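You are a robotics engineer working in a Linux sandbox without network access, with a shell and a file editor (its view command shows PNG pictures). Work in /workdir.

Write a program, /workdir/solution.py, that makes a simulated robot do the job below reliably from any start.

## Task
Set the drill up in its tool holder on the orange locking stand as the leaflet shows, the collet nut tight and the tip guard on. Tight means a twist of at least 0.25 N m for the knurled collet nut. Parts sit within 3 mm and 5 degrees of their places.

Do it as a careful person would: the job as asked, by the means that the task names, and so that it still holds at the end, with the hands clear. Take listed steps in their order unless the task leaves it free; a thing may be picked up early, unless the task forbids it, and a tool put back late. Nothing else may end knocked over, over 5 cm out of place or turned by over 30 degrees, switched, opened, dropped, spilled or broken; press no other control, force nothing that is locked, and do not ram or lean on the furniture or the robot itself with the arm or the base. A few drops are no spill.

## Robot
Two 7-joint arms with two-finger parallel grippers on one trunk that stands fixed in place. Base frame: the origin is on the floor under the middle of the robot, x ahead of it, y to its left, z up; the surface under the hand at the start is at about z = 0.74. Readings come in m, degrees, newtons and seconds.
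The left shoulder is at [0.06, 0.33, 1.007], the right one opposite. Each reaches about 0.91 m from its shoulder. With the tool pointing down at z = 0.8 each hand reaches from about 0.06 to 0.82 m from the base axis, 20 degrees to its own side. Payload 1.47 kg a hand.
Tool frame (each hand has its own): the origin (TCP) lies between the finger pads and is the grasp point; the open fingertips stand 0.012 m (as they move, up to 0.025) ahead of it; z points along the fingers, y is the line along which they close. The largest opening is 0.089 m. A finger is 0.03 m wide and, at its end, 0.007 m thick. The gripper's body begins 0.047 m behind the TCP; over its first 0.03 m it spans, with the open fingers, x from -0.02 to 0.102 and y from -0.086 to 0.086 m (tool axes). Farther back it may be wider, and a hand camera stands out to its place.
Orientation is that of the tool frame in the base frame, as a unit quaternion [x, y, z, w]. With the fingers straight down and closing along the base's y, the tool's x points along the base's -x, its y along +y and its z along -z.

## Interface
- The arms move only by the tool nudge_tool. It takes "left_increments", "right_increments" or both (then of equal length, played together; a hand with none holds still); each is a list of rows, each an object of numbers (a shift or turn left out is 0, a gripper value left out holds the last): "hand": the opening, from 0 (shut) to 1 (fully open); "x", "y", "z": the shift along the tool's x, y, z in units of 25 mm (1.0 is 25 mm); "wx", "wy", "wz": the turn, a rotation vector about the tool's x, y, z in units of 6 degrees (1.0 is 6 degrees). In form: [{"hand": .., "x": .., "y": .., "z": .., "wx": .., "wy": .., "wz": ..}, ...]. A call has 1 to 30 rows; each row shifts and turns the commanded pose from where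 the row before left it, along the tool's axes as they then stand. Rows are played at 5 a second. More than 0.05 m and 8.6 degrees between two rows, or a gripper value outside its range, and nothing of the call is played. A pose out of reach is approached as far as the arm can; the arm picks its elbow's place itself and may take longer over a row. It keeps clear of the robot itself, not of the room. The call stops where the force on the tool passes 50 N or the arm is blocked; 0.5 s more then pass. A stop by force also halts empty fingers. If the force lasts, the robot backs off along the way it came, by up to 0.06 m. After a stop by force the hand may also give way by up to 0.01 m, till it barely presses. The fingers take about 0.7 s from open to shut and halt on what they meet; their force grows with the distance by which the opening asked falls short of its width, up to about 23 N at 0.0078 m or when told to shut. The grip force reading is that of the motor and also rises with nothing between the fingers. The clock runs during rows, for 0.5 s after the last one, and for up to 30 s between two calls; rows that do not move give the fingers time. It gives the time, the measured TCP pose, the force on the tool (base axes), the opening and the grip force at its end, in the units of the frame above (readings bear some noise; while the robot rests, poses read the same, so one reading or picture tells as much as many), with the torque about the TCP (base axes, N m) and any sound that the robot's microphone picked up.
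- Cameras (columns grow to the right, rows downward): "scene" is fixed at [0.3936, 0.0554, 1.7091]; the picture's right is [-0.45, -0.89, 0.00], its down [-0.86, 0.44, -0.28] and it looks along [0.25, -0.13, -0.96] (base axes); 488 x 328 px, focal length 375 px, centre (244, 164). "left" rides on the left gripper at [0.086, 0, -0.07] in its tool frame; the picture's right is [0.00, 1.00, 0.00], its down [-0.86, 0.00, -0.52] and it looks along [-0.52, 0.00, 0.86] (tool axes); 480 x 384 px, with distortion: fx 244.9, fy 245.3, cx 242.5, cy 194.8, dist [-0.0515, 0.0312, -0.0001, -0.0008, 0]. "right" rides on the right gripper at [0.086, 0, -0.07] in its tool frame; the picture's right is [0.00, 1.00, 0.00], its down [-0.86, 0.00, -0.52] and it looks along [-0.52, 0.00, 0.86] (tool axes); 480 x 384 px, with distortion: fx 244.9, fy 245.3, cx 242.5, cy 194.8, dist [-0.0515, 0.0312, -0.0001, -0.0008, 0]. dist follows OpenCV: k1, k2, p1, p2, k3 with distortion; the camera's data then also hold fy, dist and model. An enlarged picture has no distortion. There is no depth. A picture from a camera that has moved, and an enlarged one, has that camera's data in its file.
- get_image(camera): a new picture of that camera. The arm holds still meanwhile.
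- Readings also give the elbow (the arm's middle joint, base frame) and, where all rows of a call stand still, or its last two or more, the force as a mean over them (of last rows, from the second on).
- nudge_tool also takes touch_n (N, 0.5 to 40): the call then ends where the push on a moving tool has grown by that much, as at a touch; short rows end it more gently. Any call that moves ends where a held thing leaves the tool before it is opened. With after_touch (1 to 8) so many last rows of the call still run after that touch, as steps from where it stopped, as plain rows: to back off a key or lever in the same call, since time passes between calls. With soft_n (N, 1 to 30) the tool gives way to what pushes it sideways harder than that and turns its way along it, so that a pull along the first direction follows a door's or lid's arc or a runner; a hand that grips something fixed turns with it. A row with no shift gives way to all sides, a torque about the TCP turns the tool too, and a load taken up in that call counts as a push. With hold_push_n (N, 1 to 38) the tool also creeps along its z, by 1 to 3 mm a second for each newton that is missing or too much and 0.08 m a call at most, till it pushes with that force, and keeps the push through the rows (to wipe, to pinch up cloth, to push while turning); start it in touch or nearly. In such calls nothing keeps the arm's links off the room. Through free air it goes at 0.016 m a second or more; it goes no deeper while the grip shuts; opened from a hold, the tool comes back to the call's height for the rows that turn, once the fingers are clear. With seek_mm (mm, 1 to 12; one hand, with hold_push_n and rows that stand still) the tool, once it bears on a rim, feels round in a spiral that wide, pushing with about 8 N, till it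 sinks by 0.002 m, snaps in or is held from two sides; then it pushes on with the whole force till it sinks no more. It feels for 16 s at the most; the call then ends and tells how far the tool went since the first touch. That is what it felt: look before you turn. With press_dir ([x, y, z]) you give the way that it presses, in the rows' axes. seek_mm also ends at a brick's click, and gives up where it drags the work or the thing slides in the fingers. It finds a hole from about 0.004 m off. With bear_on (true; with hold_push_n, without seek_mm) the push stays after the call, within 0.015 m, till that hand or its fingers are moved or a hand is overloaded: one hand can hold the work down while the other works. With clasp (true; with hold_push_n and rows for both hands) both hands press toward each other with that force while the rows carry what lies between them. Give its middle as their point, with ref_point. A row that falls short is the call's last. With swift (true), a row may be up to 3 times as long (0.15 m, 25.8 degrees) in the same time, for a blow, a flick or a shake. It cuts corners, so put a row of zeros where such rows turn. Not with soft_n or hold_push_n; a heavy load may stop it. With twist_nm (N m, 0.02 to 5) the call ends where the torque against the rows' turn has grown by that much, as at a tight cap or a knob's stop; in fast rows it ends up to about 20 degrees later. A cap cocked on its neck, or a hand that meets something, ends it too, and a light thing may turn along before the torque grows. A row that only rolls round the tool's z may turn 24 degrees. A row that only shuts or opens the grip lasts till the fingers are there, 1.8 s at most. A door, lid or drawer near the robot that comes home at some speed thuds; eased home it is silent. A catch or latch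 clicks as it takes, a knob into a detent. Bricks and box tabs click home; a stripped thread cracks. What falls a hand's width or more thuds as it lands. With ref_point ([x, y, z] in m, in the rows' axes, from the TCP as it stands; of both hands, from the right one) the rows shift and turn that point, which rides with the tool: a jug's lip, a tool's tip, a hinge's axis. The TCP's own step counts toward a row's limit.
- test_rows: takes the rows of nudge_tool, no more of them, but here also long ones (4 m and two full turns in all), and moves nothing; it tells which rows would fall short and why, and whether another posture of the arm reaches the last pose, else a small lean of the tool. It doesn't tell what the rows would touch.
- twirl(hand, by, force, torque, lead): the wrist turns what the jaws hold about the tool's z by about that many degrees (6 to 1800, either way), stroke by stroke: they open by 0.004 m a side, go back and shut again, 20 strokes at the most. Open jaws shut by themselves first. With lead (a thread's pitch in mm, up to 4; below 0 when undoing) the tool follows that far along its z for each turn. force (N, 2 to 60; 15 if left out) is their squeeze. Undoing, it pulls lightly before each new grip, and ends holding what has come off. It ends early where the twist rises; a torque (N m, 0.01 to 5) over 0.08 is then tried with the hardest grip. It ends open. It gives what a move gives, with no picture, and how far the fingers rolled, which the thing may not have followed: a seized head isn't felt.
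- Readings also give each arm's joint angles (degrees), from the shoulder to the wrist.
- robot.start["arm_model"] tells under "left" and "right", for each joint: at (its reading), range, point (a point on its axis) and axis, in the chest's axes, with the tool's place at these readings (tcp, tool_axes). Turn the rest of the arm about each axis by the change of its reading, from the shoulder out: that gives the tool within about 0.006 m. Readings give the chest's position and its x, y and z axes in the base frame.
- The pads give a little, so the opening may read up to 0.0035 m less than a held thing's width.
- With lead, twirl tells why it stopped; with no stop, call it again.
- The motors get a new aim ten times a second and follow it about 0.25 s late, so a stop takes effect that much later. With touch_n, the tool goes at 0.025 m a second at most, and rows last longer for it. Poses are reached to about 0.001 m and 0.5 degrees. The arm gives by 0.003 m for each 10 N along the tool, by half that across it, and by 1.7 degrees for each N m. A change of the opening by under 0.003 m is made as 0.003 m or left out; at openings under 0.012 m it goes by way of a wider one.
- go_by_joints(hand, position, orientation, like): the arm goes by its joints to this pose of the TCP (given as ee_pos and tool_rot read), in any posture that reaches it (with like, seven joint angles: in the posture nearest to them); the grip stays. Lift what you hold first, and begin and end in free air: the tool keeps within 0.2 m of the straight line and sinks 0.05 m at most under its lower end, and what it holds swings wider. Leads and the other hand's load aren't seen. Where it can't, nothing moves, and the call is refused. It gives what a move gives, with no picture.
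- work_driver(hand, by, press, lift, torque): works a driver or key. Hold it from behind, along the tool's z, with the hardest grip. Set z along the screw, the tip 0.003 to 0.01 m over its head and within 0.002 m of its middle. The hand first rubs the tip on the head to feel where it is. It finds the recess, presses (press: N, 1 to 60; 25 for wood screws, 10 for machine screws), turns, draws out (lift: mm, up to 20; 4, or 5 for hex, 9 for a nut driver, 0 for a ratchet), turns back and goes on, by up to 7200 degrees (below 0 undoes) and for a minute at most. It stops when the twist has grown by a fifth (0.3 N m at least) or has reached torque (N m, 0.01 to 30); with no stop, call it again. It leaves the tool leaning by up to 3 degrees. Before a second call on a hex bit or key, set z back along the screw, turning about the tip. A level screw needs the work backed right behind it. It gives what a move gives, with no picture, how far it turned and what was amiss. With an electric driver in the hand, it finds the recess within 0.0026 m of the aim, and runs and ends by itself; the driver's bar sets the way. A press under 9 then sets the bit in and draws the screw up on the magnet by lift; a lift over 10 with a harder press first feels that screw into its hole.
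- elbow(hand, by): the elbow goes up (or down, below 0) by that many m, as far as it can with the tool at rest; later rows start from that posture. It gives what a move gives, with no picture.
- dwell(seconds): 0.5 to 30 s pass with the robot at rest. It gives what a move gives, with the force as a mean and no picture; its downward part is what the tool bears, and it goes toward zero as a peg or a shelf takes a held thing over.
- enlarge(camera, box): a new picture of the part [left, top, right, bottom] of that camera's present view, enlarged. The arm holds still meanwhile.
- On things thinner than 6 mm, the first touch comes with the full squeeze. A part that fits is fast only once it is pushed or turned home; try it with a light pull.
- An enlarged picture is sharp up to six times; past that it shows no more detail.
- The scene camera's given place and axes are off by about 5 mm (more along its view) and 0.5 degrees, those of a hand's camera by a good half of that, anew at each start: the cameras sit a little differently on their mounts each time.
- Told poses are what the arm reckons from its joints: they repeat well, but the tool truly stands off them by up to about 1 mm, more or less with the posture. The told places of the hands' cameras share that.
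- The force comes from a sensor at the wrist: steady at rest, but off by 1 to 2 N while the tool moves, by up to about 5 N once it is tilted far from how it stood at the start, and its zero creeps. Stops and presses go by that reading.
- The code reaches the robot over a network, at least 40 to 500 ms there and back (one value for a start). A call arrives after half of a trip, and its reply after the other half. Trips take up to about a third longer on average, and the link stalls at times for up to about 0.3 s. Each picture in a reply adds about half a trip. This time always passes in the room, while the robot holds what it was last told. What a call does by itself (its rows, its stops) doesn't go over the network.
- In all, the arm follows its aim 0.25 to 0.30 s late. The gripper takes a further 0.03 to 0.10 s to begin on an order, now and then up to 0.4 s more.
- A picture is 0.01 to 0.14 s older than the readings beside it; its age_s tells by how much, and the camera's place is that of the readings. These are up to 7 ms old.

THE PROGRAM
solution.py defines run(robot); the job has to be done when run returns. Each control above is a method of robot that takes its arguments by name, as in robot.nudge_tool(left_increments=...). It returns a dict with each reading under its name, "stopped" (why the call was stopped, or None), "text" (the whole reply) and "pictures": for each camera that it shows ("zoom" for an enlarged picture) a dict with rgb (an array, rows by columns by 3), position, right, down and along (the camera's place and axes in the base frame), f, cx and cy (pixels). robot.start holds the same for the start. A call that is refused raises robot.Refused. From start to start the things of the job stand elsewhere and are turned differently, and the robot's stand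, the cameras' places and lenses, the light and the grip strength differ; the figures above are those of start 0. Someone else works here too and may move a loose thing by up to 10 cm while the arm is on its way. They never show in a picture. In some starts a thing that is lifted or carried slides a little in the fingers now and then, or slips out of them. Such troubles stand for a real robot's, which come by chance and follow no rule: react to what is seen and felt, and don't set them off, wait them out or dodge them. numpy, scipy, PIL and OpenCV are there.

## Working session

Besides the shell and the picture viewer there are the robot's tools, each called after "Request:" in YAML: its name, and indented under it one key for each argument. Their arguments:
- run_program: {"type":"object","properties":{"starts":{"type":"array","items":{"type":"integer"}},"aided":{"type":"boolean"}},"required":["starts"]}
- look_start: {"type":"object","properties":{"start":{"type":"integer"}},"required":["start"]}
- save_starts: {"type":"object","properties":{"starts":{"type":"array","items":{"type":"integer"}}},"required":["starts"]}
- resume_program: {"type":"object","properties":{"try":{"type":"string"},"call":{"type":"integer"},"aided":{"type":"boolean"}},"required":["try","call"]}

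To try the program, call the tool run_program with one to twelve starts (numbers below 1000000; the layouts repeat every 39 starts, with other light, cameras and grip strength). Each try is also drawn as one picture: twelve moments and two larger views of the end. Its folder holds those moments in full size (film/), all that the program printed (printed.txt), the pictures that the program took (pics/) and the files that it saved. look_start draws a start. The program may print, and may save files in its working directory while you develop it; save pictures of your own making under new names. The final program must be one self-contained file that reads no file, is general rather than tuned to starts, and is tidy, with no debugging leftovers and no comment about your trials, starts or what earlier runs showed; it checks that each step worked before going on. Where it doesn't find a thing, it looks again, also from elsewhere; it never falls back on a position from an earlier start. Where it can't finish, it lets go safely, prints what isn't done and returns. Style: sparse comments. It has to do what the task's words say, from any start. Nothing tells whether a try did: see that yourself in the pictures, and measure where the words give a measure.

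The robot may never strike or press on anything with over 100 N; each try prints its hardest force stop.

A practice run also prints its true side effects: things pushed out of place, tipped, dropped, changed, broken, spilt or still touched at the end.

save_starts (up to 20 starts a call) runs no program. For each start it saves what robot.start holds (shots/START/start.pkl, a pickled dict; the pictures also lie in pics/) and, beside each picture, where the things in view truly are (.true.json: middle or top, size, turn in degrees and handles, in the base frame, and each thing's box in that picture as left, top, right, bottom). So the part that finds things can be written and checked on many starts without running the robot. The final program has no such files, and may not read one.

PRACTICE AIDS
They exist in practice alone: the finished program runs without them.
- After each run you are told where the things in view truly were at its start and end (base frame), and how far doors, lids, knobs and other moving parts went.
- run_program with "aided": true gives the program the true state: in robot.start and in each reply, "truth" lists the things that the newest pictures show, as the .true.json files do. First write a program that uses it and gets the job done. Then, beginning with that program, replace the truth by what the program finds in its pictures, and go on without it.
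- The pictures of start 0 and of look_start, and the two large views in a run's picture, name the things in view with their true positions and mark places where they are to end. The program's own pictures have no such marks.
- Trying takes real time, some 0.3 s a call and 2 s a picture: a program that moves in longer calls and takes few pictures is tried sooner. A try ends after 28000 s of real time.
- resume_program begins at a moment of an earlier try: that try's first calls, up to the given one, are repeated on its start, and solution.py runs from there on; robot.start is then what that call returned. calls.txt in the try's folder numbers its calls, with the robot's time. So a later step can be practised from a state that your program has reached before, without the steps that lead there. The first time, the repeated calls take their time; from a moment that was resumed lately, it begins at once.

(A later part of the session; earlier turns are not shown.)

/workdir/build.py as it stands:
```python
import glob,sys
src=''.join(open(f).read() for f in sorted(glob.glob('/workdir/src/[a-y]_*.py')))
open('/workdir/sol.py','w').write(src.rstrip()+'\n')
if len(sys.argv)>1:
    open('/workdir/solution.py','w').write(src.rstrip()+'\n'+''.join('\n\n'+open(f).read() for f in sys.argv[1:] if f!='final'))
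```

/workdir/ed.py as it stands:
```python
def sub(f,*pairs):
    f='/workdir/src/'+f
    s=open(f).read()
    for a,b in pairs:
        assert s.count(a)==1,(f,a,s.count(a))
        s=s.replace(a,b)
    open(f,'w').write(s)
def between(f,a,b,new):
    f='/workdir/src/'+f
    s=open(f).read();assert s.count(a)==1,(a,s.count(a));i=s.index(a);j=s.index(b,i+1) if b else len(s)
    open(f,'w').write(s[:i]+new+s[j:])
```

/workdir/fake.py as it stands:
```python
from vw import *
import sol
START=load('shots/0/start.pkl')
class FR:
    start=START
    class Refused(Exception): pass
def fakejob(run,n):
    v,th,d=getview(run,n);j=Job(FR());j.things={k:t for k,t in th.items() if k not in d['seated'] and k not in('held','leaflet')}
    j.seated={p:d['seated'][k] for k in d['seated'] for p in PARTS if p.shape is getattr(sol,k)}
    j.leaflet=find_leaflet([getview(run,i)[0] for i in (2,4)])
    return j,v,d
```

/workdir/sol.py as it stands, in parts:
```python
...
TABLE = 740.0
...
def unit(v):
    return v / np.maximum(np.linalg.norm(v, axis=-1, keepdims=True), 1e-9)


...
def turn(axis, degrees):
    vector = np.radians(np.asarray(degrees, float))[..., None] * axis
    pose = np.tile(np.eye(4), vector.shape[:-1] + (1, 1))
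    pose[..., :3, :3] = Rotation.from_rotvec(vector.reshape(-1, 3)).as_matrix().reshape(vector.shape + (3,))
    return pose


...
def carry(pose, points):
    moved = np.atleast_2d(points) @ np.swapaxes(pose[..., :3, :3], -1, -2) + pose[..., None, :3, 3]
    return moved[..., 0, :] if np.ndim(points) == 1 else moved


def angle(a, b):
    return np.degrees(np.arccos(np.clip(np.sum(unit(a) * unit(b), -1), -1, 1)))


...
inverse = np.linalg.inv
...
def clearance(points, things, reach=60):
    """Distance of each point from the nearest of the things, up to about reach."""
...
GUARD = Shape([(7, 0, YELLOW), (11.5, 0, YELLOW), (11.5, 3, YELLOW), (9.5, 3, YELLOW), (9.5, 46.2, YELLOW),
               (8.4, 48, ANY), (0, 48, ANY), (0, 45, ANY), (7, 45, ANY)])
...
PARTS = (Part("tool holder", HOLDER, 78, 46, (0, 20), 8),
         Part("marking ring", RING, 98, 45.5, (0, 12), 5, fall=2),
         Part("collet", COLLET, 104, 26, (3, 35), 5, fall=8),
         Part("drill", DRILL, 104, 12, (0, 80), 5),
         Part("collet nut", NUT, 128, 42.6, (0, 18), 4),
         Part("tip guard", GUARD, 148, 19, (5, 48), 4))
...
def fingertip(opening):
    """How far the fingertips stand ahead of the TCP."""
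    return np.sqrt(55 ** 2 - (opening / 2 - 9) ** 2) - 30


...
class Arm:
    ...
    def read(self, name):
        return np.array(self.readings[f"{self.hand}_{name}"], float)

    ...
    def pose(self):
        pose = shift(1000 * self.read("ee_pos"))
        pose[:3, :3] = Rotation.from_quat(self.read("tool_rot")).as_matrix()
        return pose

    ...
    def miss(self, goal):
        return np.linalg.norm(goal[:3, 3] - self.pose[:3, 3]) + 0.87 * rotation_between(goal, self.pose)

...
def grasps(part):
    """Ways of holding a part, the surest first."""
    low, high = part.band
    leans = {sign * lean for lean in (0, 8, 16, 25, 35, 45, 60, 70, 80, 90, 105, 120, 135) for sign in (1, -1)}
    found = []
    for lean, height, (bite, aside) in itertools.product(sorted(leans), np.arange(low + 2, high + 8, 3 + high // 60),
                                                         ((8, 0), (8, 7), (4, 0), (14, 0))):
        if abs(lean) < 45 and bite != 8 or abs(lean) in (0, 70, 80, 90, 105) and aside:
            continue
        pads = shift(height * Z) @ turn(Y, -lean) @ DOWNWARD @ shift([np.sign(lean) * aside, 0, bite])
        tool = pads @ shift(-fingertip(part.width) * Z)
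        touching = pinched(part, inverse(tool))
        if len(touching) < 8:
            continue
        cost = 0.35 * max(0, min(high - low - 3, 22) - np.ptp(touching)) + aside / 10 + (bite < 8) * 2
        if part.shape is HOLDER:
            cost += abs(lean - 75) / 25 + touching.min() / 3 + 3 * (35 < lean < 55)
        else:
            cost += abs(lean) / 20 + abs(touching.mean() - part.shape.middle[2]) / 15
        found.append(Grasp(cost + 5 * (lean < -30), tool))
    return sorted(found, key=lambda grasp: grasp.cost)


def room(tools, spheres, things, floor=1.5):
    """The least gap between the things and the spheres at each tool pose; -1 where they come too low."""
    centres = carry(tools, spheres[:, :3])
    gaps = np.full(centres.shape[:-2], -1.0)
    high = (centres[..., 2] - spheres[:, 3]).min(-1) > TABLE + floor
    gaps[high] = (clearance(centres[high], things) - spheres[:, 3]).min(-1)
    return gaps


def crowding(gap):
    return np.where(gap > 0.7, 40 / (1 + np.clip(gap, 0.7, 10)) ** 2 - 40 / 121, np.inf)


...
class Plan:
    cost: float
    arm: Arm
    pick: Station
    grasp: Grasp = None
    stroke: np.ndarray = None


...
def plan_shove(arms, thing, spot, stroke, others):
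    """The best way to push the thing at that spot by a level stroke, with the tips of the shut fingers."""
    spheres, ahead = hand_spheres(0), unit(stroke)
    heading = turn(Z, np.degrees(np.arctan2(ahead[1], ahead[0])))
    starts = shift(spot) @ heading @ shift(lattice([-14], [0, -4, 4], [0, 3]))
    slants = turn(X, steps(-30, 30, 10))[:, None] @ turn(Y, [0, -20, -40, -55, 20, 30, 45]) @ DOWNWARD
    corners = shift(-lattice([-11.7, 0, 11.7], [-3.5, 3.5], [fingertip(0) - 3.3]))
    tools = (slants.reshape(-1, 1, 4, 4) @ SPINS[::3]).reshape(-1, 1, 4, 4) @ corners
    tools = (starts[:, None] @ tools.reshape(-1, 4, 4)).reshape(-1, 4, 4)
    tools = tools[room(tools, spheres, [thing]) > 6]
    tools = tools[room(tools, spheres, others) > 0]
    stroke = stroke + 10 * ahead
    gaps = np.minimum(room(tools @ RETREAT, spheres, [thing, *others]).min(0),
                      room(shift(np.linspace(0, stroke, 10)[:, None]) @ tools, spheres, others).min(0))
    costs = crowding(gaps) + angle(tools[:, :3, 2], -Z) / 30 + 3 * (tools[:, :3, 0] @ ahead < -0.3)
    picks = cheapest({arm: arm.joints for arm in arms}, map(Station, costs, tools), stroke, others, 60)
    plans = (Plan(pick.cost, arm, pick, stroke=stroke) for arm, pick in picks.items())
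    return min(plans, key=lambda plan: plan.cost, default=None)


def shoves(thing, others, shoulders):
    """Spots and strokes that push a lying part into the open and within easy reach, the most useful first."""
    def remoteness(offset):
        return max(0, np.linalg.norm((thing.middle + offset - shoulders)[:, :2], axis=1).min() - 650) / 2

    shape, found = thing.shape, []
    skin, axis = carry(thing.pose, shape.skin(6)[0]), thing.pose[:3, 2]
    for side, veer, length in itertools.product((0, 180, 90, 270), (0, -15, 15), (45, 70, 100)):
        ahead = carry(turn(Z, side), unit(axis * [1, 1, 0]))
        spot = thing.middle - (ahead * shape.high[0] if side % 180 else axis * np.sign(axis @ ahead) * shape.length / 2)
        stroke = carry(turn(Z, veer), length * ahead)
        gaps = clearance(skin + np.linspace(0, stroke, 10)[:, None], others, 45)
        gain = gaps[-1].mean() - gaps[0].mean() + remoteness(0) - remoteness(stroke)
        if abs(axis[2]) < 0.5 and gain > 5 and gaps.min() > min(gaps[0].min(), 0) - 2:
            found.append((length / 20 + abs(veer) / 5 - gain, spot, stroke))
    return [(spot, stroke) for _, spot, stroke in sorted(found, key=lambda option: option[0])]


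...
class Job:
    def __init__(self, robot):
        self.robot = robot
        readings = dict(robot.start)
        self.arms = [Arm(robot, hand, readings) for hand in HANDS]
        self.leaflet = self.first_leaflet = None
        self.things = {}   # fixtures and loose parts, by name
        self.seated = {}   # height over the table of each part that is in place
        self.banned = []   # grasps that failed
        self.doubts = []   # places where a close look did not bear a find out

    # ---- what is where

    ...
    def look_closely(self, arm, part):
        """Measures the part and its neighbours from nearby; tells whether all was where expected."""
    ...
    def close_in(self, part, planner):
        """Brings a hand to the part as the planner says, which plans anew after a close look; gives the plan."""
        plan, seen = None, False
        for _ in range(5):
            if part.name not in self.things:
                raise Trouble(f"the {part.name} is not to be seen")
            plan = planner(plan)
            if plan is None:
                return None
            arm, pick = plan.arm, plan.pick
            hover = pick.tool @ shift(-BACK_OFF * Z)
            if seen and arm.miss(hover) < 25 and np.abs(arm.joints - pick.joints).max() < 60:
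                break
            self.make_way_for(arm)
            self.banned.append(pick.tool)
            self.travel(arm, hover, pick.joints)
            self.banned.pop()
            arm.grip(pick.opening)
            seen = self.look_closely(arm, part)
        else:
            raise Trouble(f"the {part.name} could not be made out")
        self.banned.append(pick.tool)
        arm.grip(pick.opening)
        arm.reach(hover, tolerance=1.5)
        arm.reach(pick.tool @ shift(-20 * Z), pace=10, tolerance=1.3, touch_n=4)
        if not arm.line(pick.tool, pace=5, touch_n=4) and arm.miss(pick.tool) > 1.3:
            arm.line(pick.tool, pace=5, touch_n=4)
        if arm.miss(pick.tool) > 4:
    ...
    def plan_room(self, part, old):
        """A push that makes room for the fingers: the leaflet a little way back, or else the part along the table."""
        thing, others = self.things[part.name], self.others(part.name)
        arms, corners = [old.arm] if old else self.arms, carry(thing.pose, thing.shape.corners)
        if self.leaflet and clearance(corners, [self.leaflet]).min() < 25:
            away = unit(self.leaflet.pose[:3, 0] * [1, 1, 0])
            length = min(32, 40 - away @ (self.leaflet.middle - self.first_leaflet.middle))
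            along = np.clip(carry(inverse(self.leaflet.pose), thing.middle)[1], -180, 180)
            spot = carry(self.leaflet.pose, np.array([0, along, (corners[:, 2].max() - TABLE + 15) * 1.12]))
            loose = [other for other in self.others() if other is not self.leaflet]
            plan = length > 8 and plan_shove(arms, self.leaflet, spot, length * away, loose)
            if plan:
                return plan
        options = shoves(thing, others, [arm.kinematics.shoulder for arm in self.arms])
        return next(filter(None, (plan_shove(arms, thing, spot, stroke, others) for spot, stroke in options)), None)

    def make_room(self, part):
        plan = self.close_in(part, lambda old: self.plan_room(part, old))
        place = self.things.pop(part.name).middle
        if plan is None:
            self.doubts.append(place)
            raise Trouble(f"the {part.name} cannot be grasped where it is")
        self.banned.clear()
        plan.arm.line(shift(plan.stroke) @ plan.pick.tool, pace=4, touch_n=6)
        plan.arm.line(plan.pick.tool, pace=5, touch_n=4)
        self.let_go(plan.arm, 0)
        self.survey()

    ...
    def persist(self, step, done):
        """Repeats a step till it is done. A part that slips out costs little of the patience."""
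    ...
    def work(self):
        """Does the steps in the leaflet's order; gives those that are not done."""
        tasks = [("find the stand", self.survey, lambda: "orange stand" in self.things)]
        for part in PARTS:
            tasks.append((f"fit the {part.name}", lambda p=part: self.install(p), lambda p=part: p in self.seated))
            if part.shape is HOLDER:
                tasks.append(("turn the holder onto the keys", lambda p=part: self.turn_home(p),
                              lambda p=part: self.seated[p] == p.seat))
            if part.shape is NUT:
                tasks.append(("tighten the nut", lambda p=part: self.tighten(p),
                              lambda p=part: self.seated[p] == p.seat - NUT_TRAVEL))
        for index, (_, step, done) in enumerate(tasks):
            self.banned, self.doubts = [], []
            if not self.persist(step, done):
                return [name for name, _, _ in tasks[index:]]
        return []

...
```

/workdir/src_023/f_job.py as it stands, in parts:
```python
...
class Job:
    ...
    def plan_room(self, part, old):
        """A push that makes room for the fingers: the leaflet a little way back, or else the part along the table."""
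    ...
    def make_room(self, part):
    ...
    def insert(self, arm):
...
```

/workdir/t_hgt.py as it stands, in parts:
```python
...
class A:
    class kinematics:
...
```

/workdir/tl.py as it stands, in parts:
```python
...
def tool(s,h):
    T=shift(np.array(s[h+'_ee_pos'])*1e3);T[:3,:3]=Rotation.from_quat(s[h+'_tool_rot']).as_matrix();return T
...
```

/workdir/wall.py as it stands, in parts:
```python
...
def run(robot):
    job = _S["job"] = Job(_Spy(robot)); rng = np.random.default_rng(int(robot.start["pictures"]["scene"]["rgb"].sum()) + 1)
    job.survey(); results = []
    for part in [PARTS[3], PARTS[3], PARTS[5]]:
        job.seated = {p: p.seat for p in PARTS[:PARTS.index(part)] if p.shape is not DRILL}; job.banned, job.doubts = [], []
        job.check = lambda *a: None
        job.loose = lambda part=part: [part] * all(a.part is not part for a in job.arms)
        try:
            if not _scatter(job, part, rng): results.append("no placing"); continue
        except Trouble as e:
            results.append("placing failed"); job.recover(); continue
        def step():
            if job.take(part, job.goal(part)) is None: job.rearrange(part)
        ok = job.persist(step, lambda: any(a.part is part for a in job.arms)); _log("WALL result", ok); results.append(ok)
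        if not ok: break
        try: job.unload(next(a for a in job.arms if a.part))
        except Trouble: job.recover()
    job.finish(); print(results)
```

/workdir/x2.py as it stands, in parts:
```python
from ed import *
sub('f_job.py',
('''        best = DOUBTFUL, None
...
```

```bash
cd /workdir; sed -n 258,330p runs/024_start253/log.txt | grep -vE "go_by|VIEW|LEAFLET" | cut -c1-230
```

```text
[299 t448]   nudge r [ 598.  -271.3  810.6] F [-0.1, 0.1, -0.4] w0.0   
[301 t449] EXAMINE 35 DRILL [ 668.4 -249.9  745.9] ax [  0 100   0] TRUTH err [ 0.4  0.1 -0.1] tilt 90 est 90.0 d [0.6 0.5 0. ] 0deg q0.42 2s
[301 t449] TROUBLE rearrange>make_room>close_in the drill could not be made out
[301 t449] PLAN none drill 3.0s
[301 t449] PLAN none drill 4.1s
[301 t449] ROOM right cost 14.9 [ 641.2 -258.   770.9] z [ 72.1  20.1 -66.3] x [68.1 -2.5 73.2] stroke [ 53.1 -14.5   0. ]
[302 t454]   nudge r [ 598.  -271.3  810.6] F [0.0, -0.1, -0.6] w0.0   
[304 t455] EXAMINE 36 DRILL [ 668.2 -250.   745.9] ax [  0 100   0] TRUTH err [ 0.2  0.  -0.1] tilt 90 est 90.0 d [-0.2 -0.1  0. ] 0deg q0.43 5s
[304 t455] ROOM right cost 12.8 [ 641.  -258.1  770.9] z [ 72.   20.2 -66.3] x [68.1 -2.3 73.2] stroke [ 53.1 -14.3   0. ]
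[305 t458]   nudge r [ 598.  -271.3  810.6] F [0.0, 0.0, -0.4] w0.0   
[306 t458]   nudge r [ 596.7 -269.2  810.4] F [-0.3, 0.3, -0.6] w0.0   
[307 t459]   nudge r [ 597.9 -270.7  810.7] F [0.0, 0.0, -0.3] w0.0   
[308 t461]   nudge r [ 626.5 -262.3  784.5] F [0.1, 0.0, -0.4] w0.0 {'touch_n': 4}  
[309 t463]   nudge r [ 640.6 -258.3  771.8] F [-0.6, -0.2, 0.3] w0.0 {'touch_n': 4}  
[310 t464]   nudge r [ 641.8 -257.9  771.7] F [-0.4, 0.5, 1.4] w0.0 {'touch_n': 4}  
[311 t465]   nudge r [ 645.8 -260.3  771.9] F [-2.1, -0.9, 3.3] w0.0 {'touch_n': 6} stopped in row 3 (right hand): the force on the tool changed by as much as was asked; the commanded pose now lies on the row's line, as far along 
[312 t466]   nudge r [ 642.9 -258.2  771.6] F [-2.3, -0.1, 3.5] w0.0 {'touch_n': 4} stopped in row 2 (right hand): the force on the tool changed by as much as was asked; the commanded pose now lies on the row's line, as far along 
[313 t467]   nudge r [ 642.9 -258.2  771.7] F [-2.0, -0.1, 3.1] w0.0   
[314 t469]   nudge r [ 600.8 -270.7  810.4] F [0.1, 0.1, -0.5] w0.0   
[317 t474]   nudge r [ 550.7 -188.6 1123.7] F [0.1, 0.3, -0.1] w88.8   
[332 t479] RECHECK failed drill
[332 t479] FIND drill DRILL [ 672.4 -247.7  745.9] ax [ -1 100   0] TRUTH err [ 4.4  2.3 -0.1] tilt 90 est 90.0 3.0s
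[332 t479] PLAN none drill 2.0s
[332 t479] PLAN none drill 3.1s
[332 t479] ROOM right cost 10.9 [ 645.5 -257.1  771.6] z [ 64.5 -12.4 -75.4] x [ 66.9 -38.7  63.5] stroke [55.   0.8  0. ]
[336 t492]   nudge r [ 606.9 -250.   816.7] F [-0.6, 0.2, -0.3] w0.0   
[338 t493] EXAMINE 39 DRILL [ 667.8 -250.4  745.9] ax [ -1 100   0] TRUTH err [-0.2 -0.4 -0.1] tilt 90 est 90.0 d [-4.6 -2.7  0. ] 0deg q0.53 2s
[338 t493] ROOM right cost 11.1 [ 640.7 -258.8  770.9] z [ 71.9  20.9 -66.3] x [68.1 -1.8 73.2] stroke [ 53.2 -13.9   0. ]
[340 t497]   nudge r [ 597.9 -271.2  810.3] F [0.0, -0.2, -0.5] w0.0   
[342 t498] EXAMINE 40 DRILL [ 668.1 -249.7  745.9] ax [ -2 100   0] TRUTH err [ 0.1  0.3 -0.1] tilt 90 est 90.0 d [0.3 0.8 0. ] 1deg q0.41 3s
[342 t498] ROOM right cost 9.6 [ 641.1 -258.4  770.9] z [ 71.6  21.7 -66.3] x [68.1 -1.  73.2] stroke [ 53.4 -13.3   0. ]
[343 t501]   nudge r [ 597.8 -271.2  810.3] F [0.1, -0.1, -0.4] w0.0   
[344 t502]   nudge r [ 597.5 -271.1  811.5] F [-0.2, -0.1, -0.5] w0.0   
[345 t504]   nudge r [ 627.1 -262.2  784.3] F [-0.4, 0.3, -0.2] w0.0 {'touch_n': 4}  
[346 t505]   nudge r [ 641.5 -259.   771.9] F [0.0, -0.4, 0.3] w0.0 {'touch_n': 4}  
[347 t506]   nudge r [ 641.5 -258.9  771.9] F [-0.4, -1.3, 1.8] w0.0 {'touch_n': 4}  
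[348 t507]   nudge r [ 645.  -259.1  771.9] F [-0.9, -0.6, 2.5] w0.0 {'touch_n': 6} stopped in row 3 (right hand): the force on the tool changed by as much as was asked; the commanded pose now lies on the row's line, as far along 
[349 t508]   nudge r [ 642.6 -258.8  771.8] F [-2.1, -0.5, 3.1] w0.0 {'touch_n': 4} stopped in row 1 (right hand): the force on the tool changed by as much as was asked; the commanded pose now lies on the row's line, as far along 
[350 t509]   nudge r [ 642.8 -258.8  771.7] F [-3.0, -0.7, 4.6] w0.0   
[351 t511]   nudge r [ 600.7 -272.4  810.3] F [-0.2, 0.3, -0.6] w0.0   
[354 t516]   nudge r [ 550.3 -188.7 1123.8] F [-0.4, 0.5, 0.0] w88.8   
[369 t521] RECHECK failed drill
[369 t521] FIND drill DRILL [ 672.2 -247.9  745.9] ax [ -1 100   0] TRUTH err [ 4.2  2.1 -0.1] tilt 90 est 90.0 2.0s
[369 t521] PLAN none drill 1.4s
[369 t521] PLAN none drill 1.7s
[369 t521] ROOM right cost 13.5 [ 645.2 -257.2  771.6] z [ 64.4 -12.6 -75.4] x [ 66.8 -38.8  63.5] stroke [55.   0.6  0. ]
[373 t534]   nudge r [ 606.4 -249.3  817.2] F [-0.6, 0.1, -0.4] w0.0   
[375 t535] EXAMINE 43 DRILL [ 667.7 -250.4  745.9] ax [ -1 100   0] TRUTH err [-0.3 -0.4 -0.1] tilt 90 est 90.0 d [-4.4 -2.5  0. ] 0deg q0.52 1s
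```

```bash
cd /workdir; cat > /tmp/e.py <<'E'
from ed import *
sub('e_plan.py',
('''    centres = carry(tools, spheres[:, :3])
    gaps = np.full(centres.shape[:-2], -1.0)
    high = (centres[..., 2] - spheres[:, 3]).min(-1) > TABLE + floor
    gaps[high] = (clearance(centres[high], things) - spheres[:, 3]).min(-1)
    return gaps
''','''    poses, batch = tools.reshape(-1, 4, 4), 1000
    gaps = np.full(len(poses), -1.0)
    for first in range(0, len(poses), batch):
        centres = carry(poses[first:first + batch], spheres[:, :3])
        high = np.flatnonzero((centres[..., 2] - spheres[:, 3]).min(-1) > TABLE + 1.5)
        gaps[first + high] = (clearance(centres[high], things) - spheres[:, 3]).min(-1)
    return gaps.reshape(tools.shape[:-2])
'''),
("def room(tools, spheres, things, floor=1.5):","def room(tools, spheres, things):"),
('''        if len(touching) < 8:
            continue
''','''        if len(touching) < 8 or part.shape is GUARD and touching.min() < low + 3:   # clear of the guard's flange
            continue
'''),
('''    costs = crowding(gaps) + angle(tools[:, :3, 2], -Z) / 30 + 3 * (tools[:, :3, 0] @ ahead < -0.3)
''','''    aside = (carry(tools, fingertip(0) * Z) - spot) @ heading[:3, 1]
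    skew = 1 - np.abs(heading[:3, 1] @ tools[:, :3, :2]).max(1)
    costs = (crowding(gaps) + angle(tools[:, :3, 2], -Z) / 30 + 3 * (tools[:, :3, 0] @ ahead < -0.3)
             + np.abs(aside) / 5 + 15 * skew)
'''),
("Plan(pick.cost, arm, pick, stroke=stroke)","Plan(pick.cost, arm, pick, spot=spot, stroke=stroke)"),
("    stroke: np.ndarray = None\n","    spot: np.ndarray = None\n    stroke: np.ndarray = None\n"),
("    for side, veer, length in itertools.product((0, 180, 90, 270), (0, -15, 15), (45, 70, 100)):","    for side, length in itertools.product((0, 180, 90, 270), (45, 70, 100)):"),
("        stroke = carry(turn(Z, veer), length * ahead)\n","        stroke = length * ahead\n"),
("length / 20 + abs(veer) / 5 - gain","length / 20 - gain"))
sub('f_job.py',
('''        plan, seen = None, False
''','''        plan, looks = None, 0
'''),
("            if seen and arm.miss(hover)","            if looks and arm.miss(hover)"),
('''            seen = self.look_closely(arm, part)
''','''            if looks == 2:
                break
            looks = looks + 1 if self.look_closely(arm, part) else 0
'''),
('''        options = shoves(thing, others, [arm.kinematics.shoulder for arm in self.arms])
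        return next(filter(None, (plan_shove(arms, thing, spot, stroke, others) for spot, stroke in options)), None)
''','''        for spot, stroke in shoves(thing, others, [arm.kinematics.shoulder for arm in self.arms]):
            fresh = all(np.linalg.norm(spot - earlier) > 7 for earlier in self.shoved)
            plan = fresh and plan_shove(arms, thing, spot, stroke, others)
            if plan:
                return plan
        return None
'''),
('''        self.banned.clear()
''','''        self.banned.clear()
        self.shoved.append(plan.spot)
'''),
('''        self.doubts = []   # places where a close look did not bear a find out
''','''        self.doubts = []   # places where a close look did not bear a find out
        self.shoved = []   # spots at which something was pushed
'''),
("            self.banned, self.doubts = [], []\n","            self.banned, self.doubts, self.shoved = [], [], []\n"))
E
PYTHONPATH=. python3 /tmp/e.py; python3 build.py; export OMP_NUM_THREADS=1 OPENBLAS_NUM_THREADS=1; cat t_near.py; python3 - <<'E'
from sol import *
for g in grasps(PARTS[5])[:6]: print(round(g.cost,2), carry(g.tool,fingertip(19)*Z).round(1), angle(g.tool[:3,2],-Z).round())
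E
```

```text
from fake import *
rng=np.random.default_rng(int(sys.argv[1]));part=PARTS[int(sys.argv[2])]
runs=[r[5:] for r in sorted(glob.glob('runs/021_*'))]
res={}
for run in runs[int(sys.argv[1])::2]:
    n=next(int(f[-7:-4]) for f in sorted(glob.glob(f'runs/{run}/v*.pkl')) if len(load(f)['seated'])==int(sys.argv[2]) and 'look_closely' in load(f)['stack']) if run!='021_start205' or int(sys.argv[2])<4 else None
    if n is None: continue
    j,v,d=fakejob(run,n);j.first_leaflet=j.leaflet
    for k in range(8):
        name=rng.choice(['orange stand','orange stand','blue stand','drill rack']);fx=j.things[name];others=j.others(part.name)
        side=rng.integers(4)*90;yaw=side+rng.choice([0,0,rng.uniform(-40,40)])
        rest=lying(part.shape,-2.6*(part.shape is GUARD));base=fx.pose@shift(-TABLE*Z)
        skin=part.shape.skin(3)[0];pose=None
        off=rng.uniform(-40,40);flip=rng.choice([-90,90])
        for r in np.arange(140,0,-1.):
            p=base@turn(Z,side)@shift([r,off,0])@turn(Z,yaw-side+flip)@rest
            if clearance(carry(p,skin),others).min()<0.7: break
            pose=p
        if pose is None or r<2: continue
        j.things[part.name]=Thing(part.shape,pose);t=time.time()
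        a=j.plan(part,j.goal(part));b=a or j.plan(part,j.free_place(part));c=b or j.plan_room(part,None)
        out='direct' if a else 'rearr' if b else 'shove' if c else 'NONE'
        if out=='shove':
            j.things[part.name]=j.things[part.name].moved(shift(c.stroke-10*unit(c.stroke)));out+='+' if j.plan(part,j.free_place(part)) else '-'
            print('   stroke',c.stroke.round(),'tool z',c.pick.tool[:3,2].round(2),'x',c.pick.tool[:3,0].round(2))
        res.setdefault(name,[]).append(out)
        print(run[4:],name,'side',side,'yaw %.0f off %.0f r %.0f'%(yaw-side,off,r),out,c and '%.0f'%c.cost,'%.0fs'%(time.time()-t),flush=True)
for k,r in res.items(): print(k,{o:r.count(o) for o in set(r)})
0.13 [ 0. -0.  8.] 0.0
0.33 [ 0. -0. 11.] 0.0
0.52 [ 0. -0. 14.] 0.0
0.53 [-1.1 -0.   8.1] 8.0
0.53 [ 1.1 -0.   8.1] 8.0
0.62 [ 0. -0. 17.] 0.0
```

```bash
cd /workdir; cat > /tmp/e.py <<'E'
from ed import *
between('f_job.py','    def plan_room(self, part, old):','    def make_room(self, part):','''    def plan_room(self, part, old):
        """A push that makes room for the fingers: the leaflet a little way back, or else the part along the table."""
        thing, shoulders = self.things[part.name], [arm.kinematics.shoulder for arm in self.arms]
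        pushes = [(thing, spot, stroke) for spot, stroke in shoves(thing, self.others(part.name), shoulders)]
        corners = carry(thing.pose, thing.shape.corners)
        if self.leaflet and clearance(corners, [self.leaflet]).min() < 25:
            away = unit(self.leaflet.pose[:3, 0] * [1, 1, 0])
            length = min(32, 40 - away @ (self.leaflet.middle - self.first_leaflet.middle))
            along = np.clip(carry(inverse(self.leaflet.pose), thing.middle)[1], -180, 180)
            up = (corners[:, 2].max() - TABLE + 15) / self.leaflet.pose[2, 2]
            if length > 8:
                pushes.insert(0, (self.leaflet, carry(self.leaflet.pose, along * Y + up * Z), length * away))
        for pushed, spot, stroke in pushes:
            if all(np.linalg.norm(spot - earlier) > 7 for earlier in self.shoved):
                others = [other for other in self.others() if other is not pushed]
                plan = plan_shove([old.arm] if old else self.arms, pushed, spot, stroke, others)
                if plan:
                    return plan
        return None

''')
E
PYTHONPATH=. python3 /tmp/e.py; python3 build.py; export OMP_NUM_THREADS=1 OPENBLAS_NUM_THREADS=1; grep -n -B3 -A3 "def make_room" src/f_job.py; (/usr/bin/time -v python3 t_near.py 0 3 2>&1 | grep -E "shove|NONE|stroke|\{|Maximum res|Error" > /tmp/o0 &  /usr/bin/time -v python3 t_near.py 1 3 2>&1 | grep -E "shove|NONE|stroke|\{|Maximum res|Error" > /tmp/o1; wait); cat /tmp/o0 /tmp/o1
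```

```text
241-                    return plan
242-        return None
243-
244:    def make_room(self, part):
245-        plan = self.close_in(part, lambda old: self.plan_room(part, old))
246-        place = self.things.pop(part.name).middle
247-        if plan is None:
```

```bash
cd /workdir; export OMP_NUM_THREADS=1 OPENBLAS_NUM_THREADS=1; echo 'import resource;print("rss",resource.getrusage(0).ru_maxrss//1024)' >> t_near.py; (python3 t_near.py 0 3 > /tmp/o0 2>&1 & python3 t_near.py 1 3 > /tmp/o1 2>&1; wait); grep -hE "shove|NONE|stroke|\{|rss|Error" /tmp/o0 /tmp/o1
```

```text
   stroke [ 0. 55.  0.] tool z [ 0.    0.82 -0.57] x [0.87 0.29 0.41]
start195 orange stand side 0 yaw 0 off 12 r 51 shove+ 13 4s
   stroke [-23. 108.   0.] tool z [ 0.09  0.37 -0.93] x [-0.96  0.28  0.02]
start195 orange stand side 180 yaw 12 off -9 r 58 shove+ 11 2s
   stroke [ 27. 107.   0.] tool z [ 0.17 -0.04 -0.98] x [ 0.95 -0.24  0.17]
start197 blue stand side 180 yaw -14 off -13 r 40 shove+ 4 4s
   stroke [ -0. -80.   0.] tool z [-0.16 -0.34 -0.93] x [ 0.88 -0.47  0.02]
start197 orange stand side 0 yaw 0 off -21 r 51 shove+ 8 4s
   stroke [  -1. -110.    0.] tool z [-0.  0. -1.] x [ 1.   -0.01 -0.  ]
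start201 drill rack side 180 yaw 0 off -3 r 26 shove+ 5 5s
   stroke [-17.  52.   0.] tool z [ 0.01 -0.52 -0.85] x [ 0.63  0.67 -0.4 ]
start201 orange stand side 0 yaw 18 off 37 r 60 shove+ 8 4s
   stroke [  0. -80.   0.] tool z [ 0.   -0.34 -0.94] x [-1. -0.  0.]
start205 orange stand side 0 yaw 0 off 26 r 51 shove- 8 6s
   stroke [  -0. -110.    0.] tool z [ 0.17 -0.   -0.98] x [-0. -1.  0.]
start205 drill rack side 180 yaw 0 off 1 r 26 shove+ 4 5s
   stroke [  0. 110.   0.] tool z [-0.16 -0.34 -0.93] x [ 0.88 -0.47  0.02]
start209 orange stand side 0 yaw 0 off 16 r 51 shove+ 11 4s
   stroke [-12. 109.   0.] tool z [ 0.  0. -1.] x [-0.99 -0.11 -0.  ]
start213 blue stand side 180 yaw 6 off 2 r 37 shove+ 6 4s
drill rack {'shove+': 2, 'direct': 5, 'rearr': 1}
blue stand {'shove+': 2, 'direct': 2, 'rearr': 3}
orange stand {'shove+': 5, 'direct': 6, 'rearr': 1, 'shove-': 1}
rss 381
   stroke [   0. -110.    0.] tool z [ 0.15  0.5  -0.85] x [ 0.9  -0.43 -0.1 ]
start196 orange stand side 180 yaw 0 off 36 r 51 shove+ 7 4s
   stroke [  2. -55.   0.] tool z [-0.15 -0.35 -0.93] x [ 0.9  -0.44  0.02]
start199 orange stand side 0 yaw 2 off -35 r 52 shove+ 8 4s
   stroke [  0. 110.   0.] tool z [ 0.47 -0.34 -0.81] x [ 0.17  0.94 -0.3 ]
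start199 orange stand side 180 yaw 0 off -19 r 51 shove+ 7 4s
   stroke [  0. 110.   0.] tool z [-0.16  0.34 -0.93] x [0.88 0.47 0.02]
start199 orange stand side 0 yaw 0 off 23 r 51 shove+ 8 3s
   stroke [-110.   -1.    0.] tool z [-0.  0. -1.] x [ 0.01 -1.   -0.  ]
start203 orange stand side 270 yaw 0 off 11 r 71 shove+ 7 4s
   stroke [ 11. 109.   0.] tool z [ 0. -0. -1.] x [-0.99  0.1  -0.  ]
start207 blue stand side 180 yaw -6 off 11 r 37 shove+ 6 4s
   stroke [ -0. -80.   0.] tool z [-0.16 -0.34 -0.93] x [ 0.88 -0.47  0.02]
start214 orange stand side 0 yaw 0 off -17 r 51 shove+ 8 4s
   stroke [ -0. -80.   0.] tool z [-0.16 -0.34 -0.93] x [ 0.88 -0.47  0.02]
start214 orange stand side 0 yaw 0 off -19 r 51 shove+ 8 4s
   stroke [-110.    0.    0.] tool z [ 0.  0. -1.] x [-0. -1. -0.]
start214 orange stand side 270 yaw 0 off 10 r 71 shove+ 6 5s
orange stand {'direct': 3, 'shove+': 8, 'rearr': 5}
blue stand {'direct': 6, 'shove+': 1, 'rearr': 5}
drill rack {'direct': 6, 'rearr': 2}
rss 397
```

```bash
cd /workdir; sed -i 's/for part in \[PARTS\[3\], PARTS\[3\], PARTS\[5\]\]:/for part in [PARTS[3], PARTS[3 if rng.random() < 0.6 else 5]]:/' wall.py; python3 - <<'E'
s=open('wall.py').read()
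s=s.replace("        def step():\n","        first = _S['calls']\n        def step():\n            if _S['calls'] > first + 350: raise SystemExit('too long')\n")
s=s.replace("        ok = job.persist(step, lambda: any(a.part is part for a in job.arms)); _log","        try: ok = job.persist(step, lambda: any(a.part is part for a in job.arms))\n        except SystemExit: ok = False\n        _log")
open('wall.py','w').write(s)
E
tail -16 wall.py; python3 build.py dbg.py wall.py
```

```text
        job.loose = lambda part=part: [part] * all(a.part is not part for a in job.arms)
        try:
            if not _scatter(job, part, rng): results.append("no placing"); continue
        except Trouble as e:
            results.append("placing failed"); job.recover(); continue
        first = _S['calls']
        def step():
            if _S['calls'] > first + 350: raise SystemExit('too long')
            if job.take(part, job.goal(part)) is None: job.rearrange(part)
        try: ok = job.persist(step, lambda: any(a.part is part for a in job.arms))
        except SystemExit: ok = False
        _log("WALL result", ok); results.append(ok)
        if not ok: break
        try: job.unload(next(a for a in job.arms if a.part))
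        except Trouble: job.recover()
    job.finish(); print(results)
```

Request:
run_program:
  starts: [234,235,236,237,239,241,247,249,251,253]
  aided: true

```text
start 234: the program ran to its end; ended at 901 s after 529 calls; force stops 0; side effects: none; picture: runs/025_start234/film.png
truly, at the start (base frame, m): tool holder middle [0.694, -0.041, 0.762], turned 179.0 degrees; marking ring middle [0.788, 0.125, 0.746], turned -124.0 degrees; collet middle [0.566, -0.145, 0.76], turned 95.0 degrees; drill bit middle [0.74, -0.125, 0.786], turned 180.0 degrees; tip guard middle [0.559, -0.002, 0.764], turned -60.0 degrees; knurled collet nut middle [0.56, -0.081, 0.753], turned -148.0 degrees
truly, at the end (base frame, m): tool holder middle [0.694, -0.041, 0.762], turned 179.0 degrees; marking ring middle [0.788, 0.125, 0.746], turned -124.0 degrees; collet middle [0.566, -0.145, 0.76], turned 95.0 degrees; drill bit middle [0.399, 0.1, 0.746], turned -50.0 degrees; tip guard middle [0.735, 0.043, 0.75], turned 178.0 degrees; knurled collet nut middle [0.56, -0.081, 0.753], turned -148.0 degrees
the tip guard cannot be grasped where it is; trying again
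the tip guard cannot be grasped where it is; trying again
the tip guard cannot be grasped where it is; trying again
the tip guard cannot be grasped where it is; trying again
the tip guard cannot be grasped where it is; trying again
[True, False]

start 235: the program ran to its end; ended at 671 s after 341 calls; force stops 0; side effects: none; picture: runs/025_start235/film.png
truly, at the start (base frame, m): tool holder middle [0.63, 0.193, 0.762], turned -175.0 degrees; marking ring middle [0.641, 0.365, 0.746], turned -32.0 degrees; collet middle [0.694, 0.171, 0.76], turned 124.0 degrees; drill bit middle [0.69, -0.075, 0.786], turned -180.0 degrees; tip guard middle [0.528, 0.119, 0.764], turned -86.0 degrees; knurled collet nut middle [0.446, 0.122, 0.753], turned -29.0 degrees
truly, at the end (base frame, m): tool holder middle [0.63, 0.193, 0.762], turned -175.0 degrees; marking ring middle [0.641, 0.365, 0.746], turned -32.0 degrees; collet middle [0.694, 0.171, 0.76], turned 124.0 degrees; drill bit middle [0.683, 0.104, 0.746], turned -177.0 degrees; tip guard middle [0.528, 0.119, 0.764], turned -86.0 degrees; knurled collet nut middle [0.446, 0.122, 0.753], turned -29.0 degrees
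the drill cannot be grasped where it is; trying again
the drill cannot be grasped where it is; trying again
the drill cannot be grasped where it is; trying again
the drill cannot be grasped where it is; trying again
the drill cannot be grasped where it is; trying again
the drill cannot be grasped where it is; trying again
[False]

start 236: the program ran to its end; ended at 460 s after 272 calls; force stops 0; side effects: none; picture: runs/025_start236/film.png
truly, at the start (base frame, m): tool holder middle [0.653, 0.005, 0.762], turned -60.0 degrees; marking ring middle [0.361, 0.174, 0.746], turned -27.0 degrees; collet middle [0.666, 0.179, 0.76], turned -37.0 degrees; drill bit middle [0.64, -0.225, 0.786], turned 180.0 degrees; tip guard middle [0.549, -0.19, 0.764], turned 27.0 degrees; knurled collet nut middle [0.417, -0.157, 0.753], turned -16.0 degrees
truly, at the end (base frame, m): tool holder middle [0.653, 0.005, 0.762], turned -60.0 degrees; marking ring middle [0.361, 0.174, 0.746], turned -27.0 degrees; collet middle [0.666, 0.179, 0.76], turned -37.0 degrees; drill bit middle [0.401, 0.02, 0.746], turned 50.0 degrees; tip guard middle [0.549, -0.19, 0.764], turned 27.0 degrees; knurled collet nut middle [0.417, -0.157, 0.753], turned -16.0 degrees
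[True, True]

start 237: the program ran to its end; ended at 615 s after 357 calls; force stops 0; side effects: none; picture: runs/025_start237/film.png
truly, at the start (base frame, m): tool holder middle [0.538, 0.06, 0.762], turned -91.0 degrees; marking ring middle [0.62, 0.337, 0.746], turned -20.0 degrees; collet middle [0.418, 0.163, 0.76], turned -72.0 degrees; drill bit middle [0.69, -0.125, 0.786], turned 180.0 degrees; tip guard middle [0.634, -0.11, 0.764], turned 172.0 degrees; knurled collet nut middle [0.836, -0.215, 0.753], turned 150.0 degrees
truly, at the end (base frame, m): tool holder middle [0.538, 0.06, 0.762], turned -91.0 degrees; marking ring middle [0.62, 0.337, 0.746], turned -20.0 degrees; collet middle [0.418, 0.163, 0.76], turned -72.0 degrees; drill bit middle [0.401, -0.179, 0.746], turned -130.0 degrees; tip guard middle [0.52, -0.178, 0.75], turned -39.0 degrees; knurled collet nut middle [0.836, -0.215, 0.753], turned 150.0 degrees
[True, True]

start 239: the program ran to its end; ended at 850 s after 485 calls; force stops 0; side effects: none; picture: runs/025_start239/film.png
truly, at the start (base frame, m): tool holder middle [0.729, -0.09, 0.762], turned 89.0 degrees; marking ring middle [0.697, 0.229, 0.746], turned 17.0 degrees; collet middle [0.516, 0.282, 0.76], turned 123.0 degrees; drill bit middle [0.69, -0.175, 0.786], turned 180.0 degrees; tip guard middle [0.589, -0.096, 0.764], turned 138.0 degrees; knurled collet nut middle [0.516, -0.158, 0.753], turned 4.0 degrees
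truly, at the end (base frame, m): tool holder middle [0.729, -0.09, 0.762], turned 89.0 degrees; marking ring middle [0.697, 0.229, 0.746], turned 17.0 degrees; collet middle [0.516, 0.282, 0.76], turned 123.0 degrees; drill bit middle [0.656, -0.076, 0.746], turned -90.0 degrees; tip guard middle [0.589, -0.096, 0.764], turned 138.0 degrees; knurled collet nut middle [0.516, -0.158, 0.753], turned 4.0 degrees
the drill cannot be grasped where it is; trying again
the drill cannot be grasped where it is; trying again
the drill cannot be grasped where it is; trying again
the drill cannot be grasped where it is; trying again
the drill cannot be grasped where it is; trying again
[False]

start 241: the program ran to its end; ended at 411 s after 205 calls; force stops 0; side effects: none; picture: runs/025_start241/film.png
truly, at the start (base frame, m): tool holder middle [0.507, -0.004, 0.762], turned -129.0 degrees; marking ring middle [0.437, 0.32, 0.746], turned 132.0 degrees; collet middle [0.442, -0.008, 0.76], turned 107.0 degrees; drill bit middle [0.64, -0.075, 0.786], turned 180.0 degrees; tip guard middle [0.821, -0.083, 0.764], turned 72.0 degrees; knurled collet nut middle [0.511, 0.137, 0.753], turned -34.0 degrees; leaflet middle [0.808, 0.182, 0.873], turned -70.0 degrees
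truly, at the end (base frame, m): tool holder middle [0.507, -0.004, 0.762], turned -129.0 degrees; marking ring middle [0.437, 0.32, 0.746], turned 132.0 degrees; collet middle [0.442, -0.008, 0.76], turned 107.0 degrees; drill bit middle [0.401, -0.221, 0.746], turned -130.0 degrees; tip guard middle [0.52, -0.219, 0.751], turned 70.0 degrees; knurled collet nut middle [0.511, 0.137, 0.753], turned -34.0 degrees
the fingers do not get down to the tip guard; trying again
[True, True]

start 247: the program ran to its end; ended at 359 s after 209 calls; force stops 0; side effects: none; picture: runs/025_start247/film.png
truly, at the start (base frame, m): tool holder middle [0.583, 0.208, 0.762], turned 145.0 degrees; marking ring middle [0.707, 0.044, 0.746], turned -29.0 degrees; collet middle [0.522, 0.254, 0.76], turned 13.0 degrees; drill bit middle [0.64, -0.225, 0.786], turned 180.0 degrees; tip guard middle [0.669, -0.04, 0.764], turned 151.0 degrees; knurled collet nut middle [0.727, -0.162, 0.753], turned 151.0 degrees
truly, at the end (base frame, m): tool holder middle [0.583, 0.208, 0.762], turned 145.0 degrees; marking ring middle [0.707, 0.044, 0.746], turned -29.0 degrees; collet middle [0.522, 0.254, 0.76], turned 13.0 degrees; drill bit middle [0.4, -0.259, 0.746], turned 150.0 degrees; tip guard middle [0.669, -0.04, 0.764], turned 151.0 degrees; knurled collet nut middle [0.727, -0.162, 0.753], turned 151.0 degrees
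[True, True]

start 249: the program ran to its end; ended at 903 s after 539 calls; force stops 0; side effects: none; picture: runs/025_start249/film.png
truly, at the start (base frame, m): tool holder middle [0.651, -0.031, 0.762], turned -82.0 degrees; marking ring middle [0.471, 0.199, 0.746], turned -157.0 degrees; collet middle [0.384, 0.133, 0.76], turned -10.0 degrees; drill bit middle [0.64, -0.225, 0.786], turned 180.0 degrees; tip guard middle [0.549, -0.227, 0.764], turned 155.0 degrees; knurled collet nut middle [0.405, 0.001, 0.753], turned 114.0 degrees
truly, at the end (base frame, m): tool holder middle [0.651, -0.031, 0.762], turned -82.0 degrees; marking ring middle [0.471, 0.199, 0.746], turned -157.0 degrees; collet middle [0.384, 0.133, 0.76], turned -10.0 degrees; drill bit middle [0.609, 0.022, 0.746], turned 87.0 degrees; tip guard middle [0.549, -0.227, 0.764], turned 155.0 degrees; knurled collet nut middle [0.405, 0.001, 0.753], turned 114.0 degrees
the drill cannot be grasped where it is; trying again
the drill cannot be grasped where it is; trying again
the drill cannot be grasped where it is; trying again
the drill cannot be grasped where it is; trying again
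the drill cannot be grasped where it is; trying again
the drill cannot be grasped where it is; trying again
[True, False]

start 251: the program ran to its end; ended at 525 s after 297 calls; force stops 0; side effects: none; picture: runs/025_start251/film.png
truly, at the start (base frame, m): tool holder middle [0.434, 0.326, 0.762], turned 16.0 degrees; marking ring middle [0.714, 0.312, 0.746], turned -121.0 degrees; collet middle [0.486, -0.012, 0.76], turned 131.0 degrees; drill bit middle [0.64, -0.025, 0.786], turned -180.0 degrees; tip guard middle [0.68, 0.105, 0.764], turned 122.0 degrees; knurled collet nut middle [0.717, 0.018, 0.753], turned -11.0 degrees
truly, at the end (base frame, m): tool holder middle [0.434, 0.326, 0.762], turned 16.0 degrees; marking ring middle [0.714, 0.312, 0.746], turned -121.0 degrees; collet middle [0.486, -0.012, 0.76], turned 131.0 degrees; drill bit middle [0.399, -0.18, 0.746], turned -50.0 degrees; tip guard middle [0.68, 0.104, 0.764], turned 122.0 degrees; knurled collet nut middle [0.717, 0.018, 0.753], turned -11.0 degrees
the drill left the fingers; trying again
[True, True]

start 253: the program ran to its end; ended at 236 s after 138 calls; force stops 0; side effects: none; picture: runs/025_start253/film.png
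truly, at the start (base frame, m): tool holder middle [0.668, -0.049, 0.762], turned -116.0 degrees; marking ring middle [0.393, 0.058, 0.746], turned -66.0 degrees; collet middle [0.654, 0.126, 0.76], turned 157.0 degrees; drill bit middle [0.64, -0.225, 0.786], turned 180.0 degrees; tip guard middle [0.566, -0.249, 0.764], turned -148.0 degrees; knurled collet nut middle [0.661, 0.06, 0.753], turned -172.0 degrees
truly, at the end (base frame, m): tool holder middle [0.668, -0.049, 0.762], turned -116.0 degrees; marking ring middle [0.393, 0.058, 0.746], turned -66.0 degrees; collet middle [0.654, 0.126, 0.76], turned 157.0 degrees; drill bit middle [0.396, -0.262, 0.746], turned 90.0 degrees; tip guard middle [0.566, -0.249, 0.764], turned -148.0 degrees; knurled collet nut middle [0.661, 0.06, 0.753], turned -172.0 degrees
[True, 'placing failed']
```

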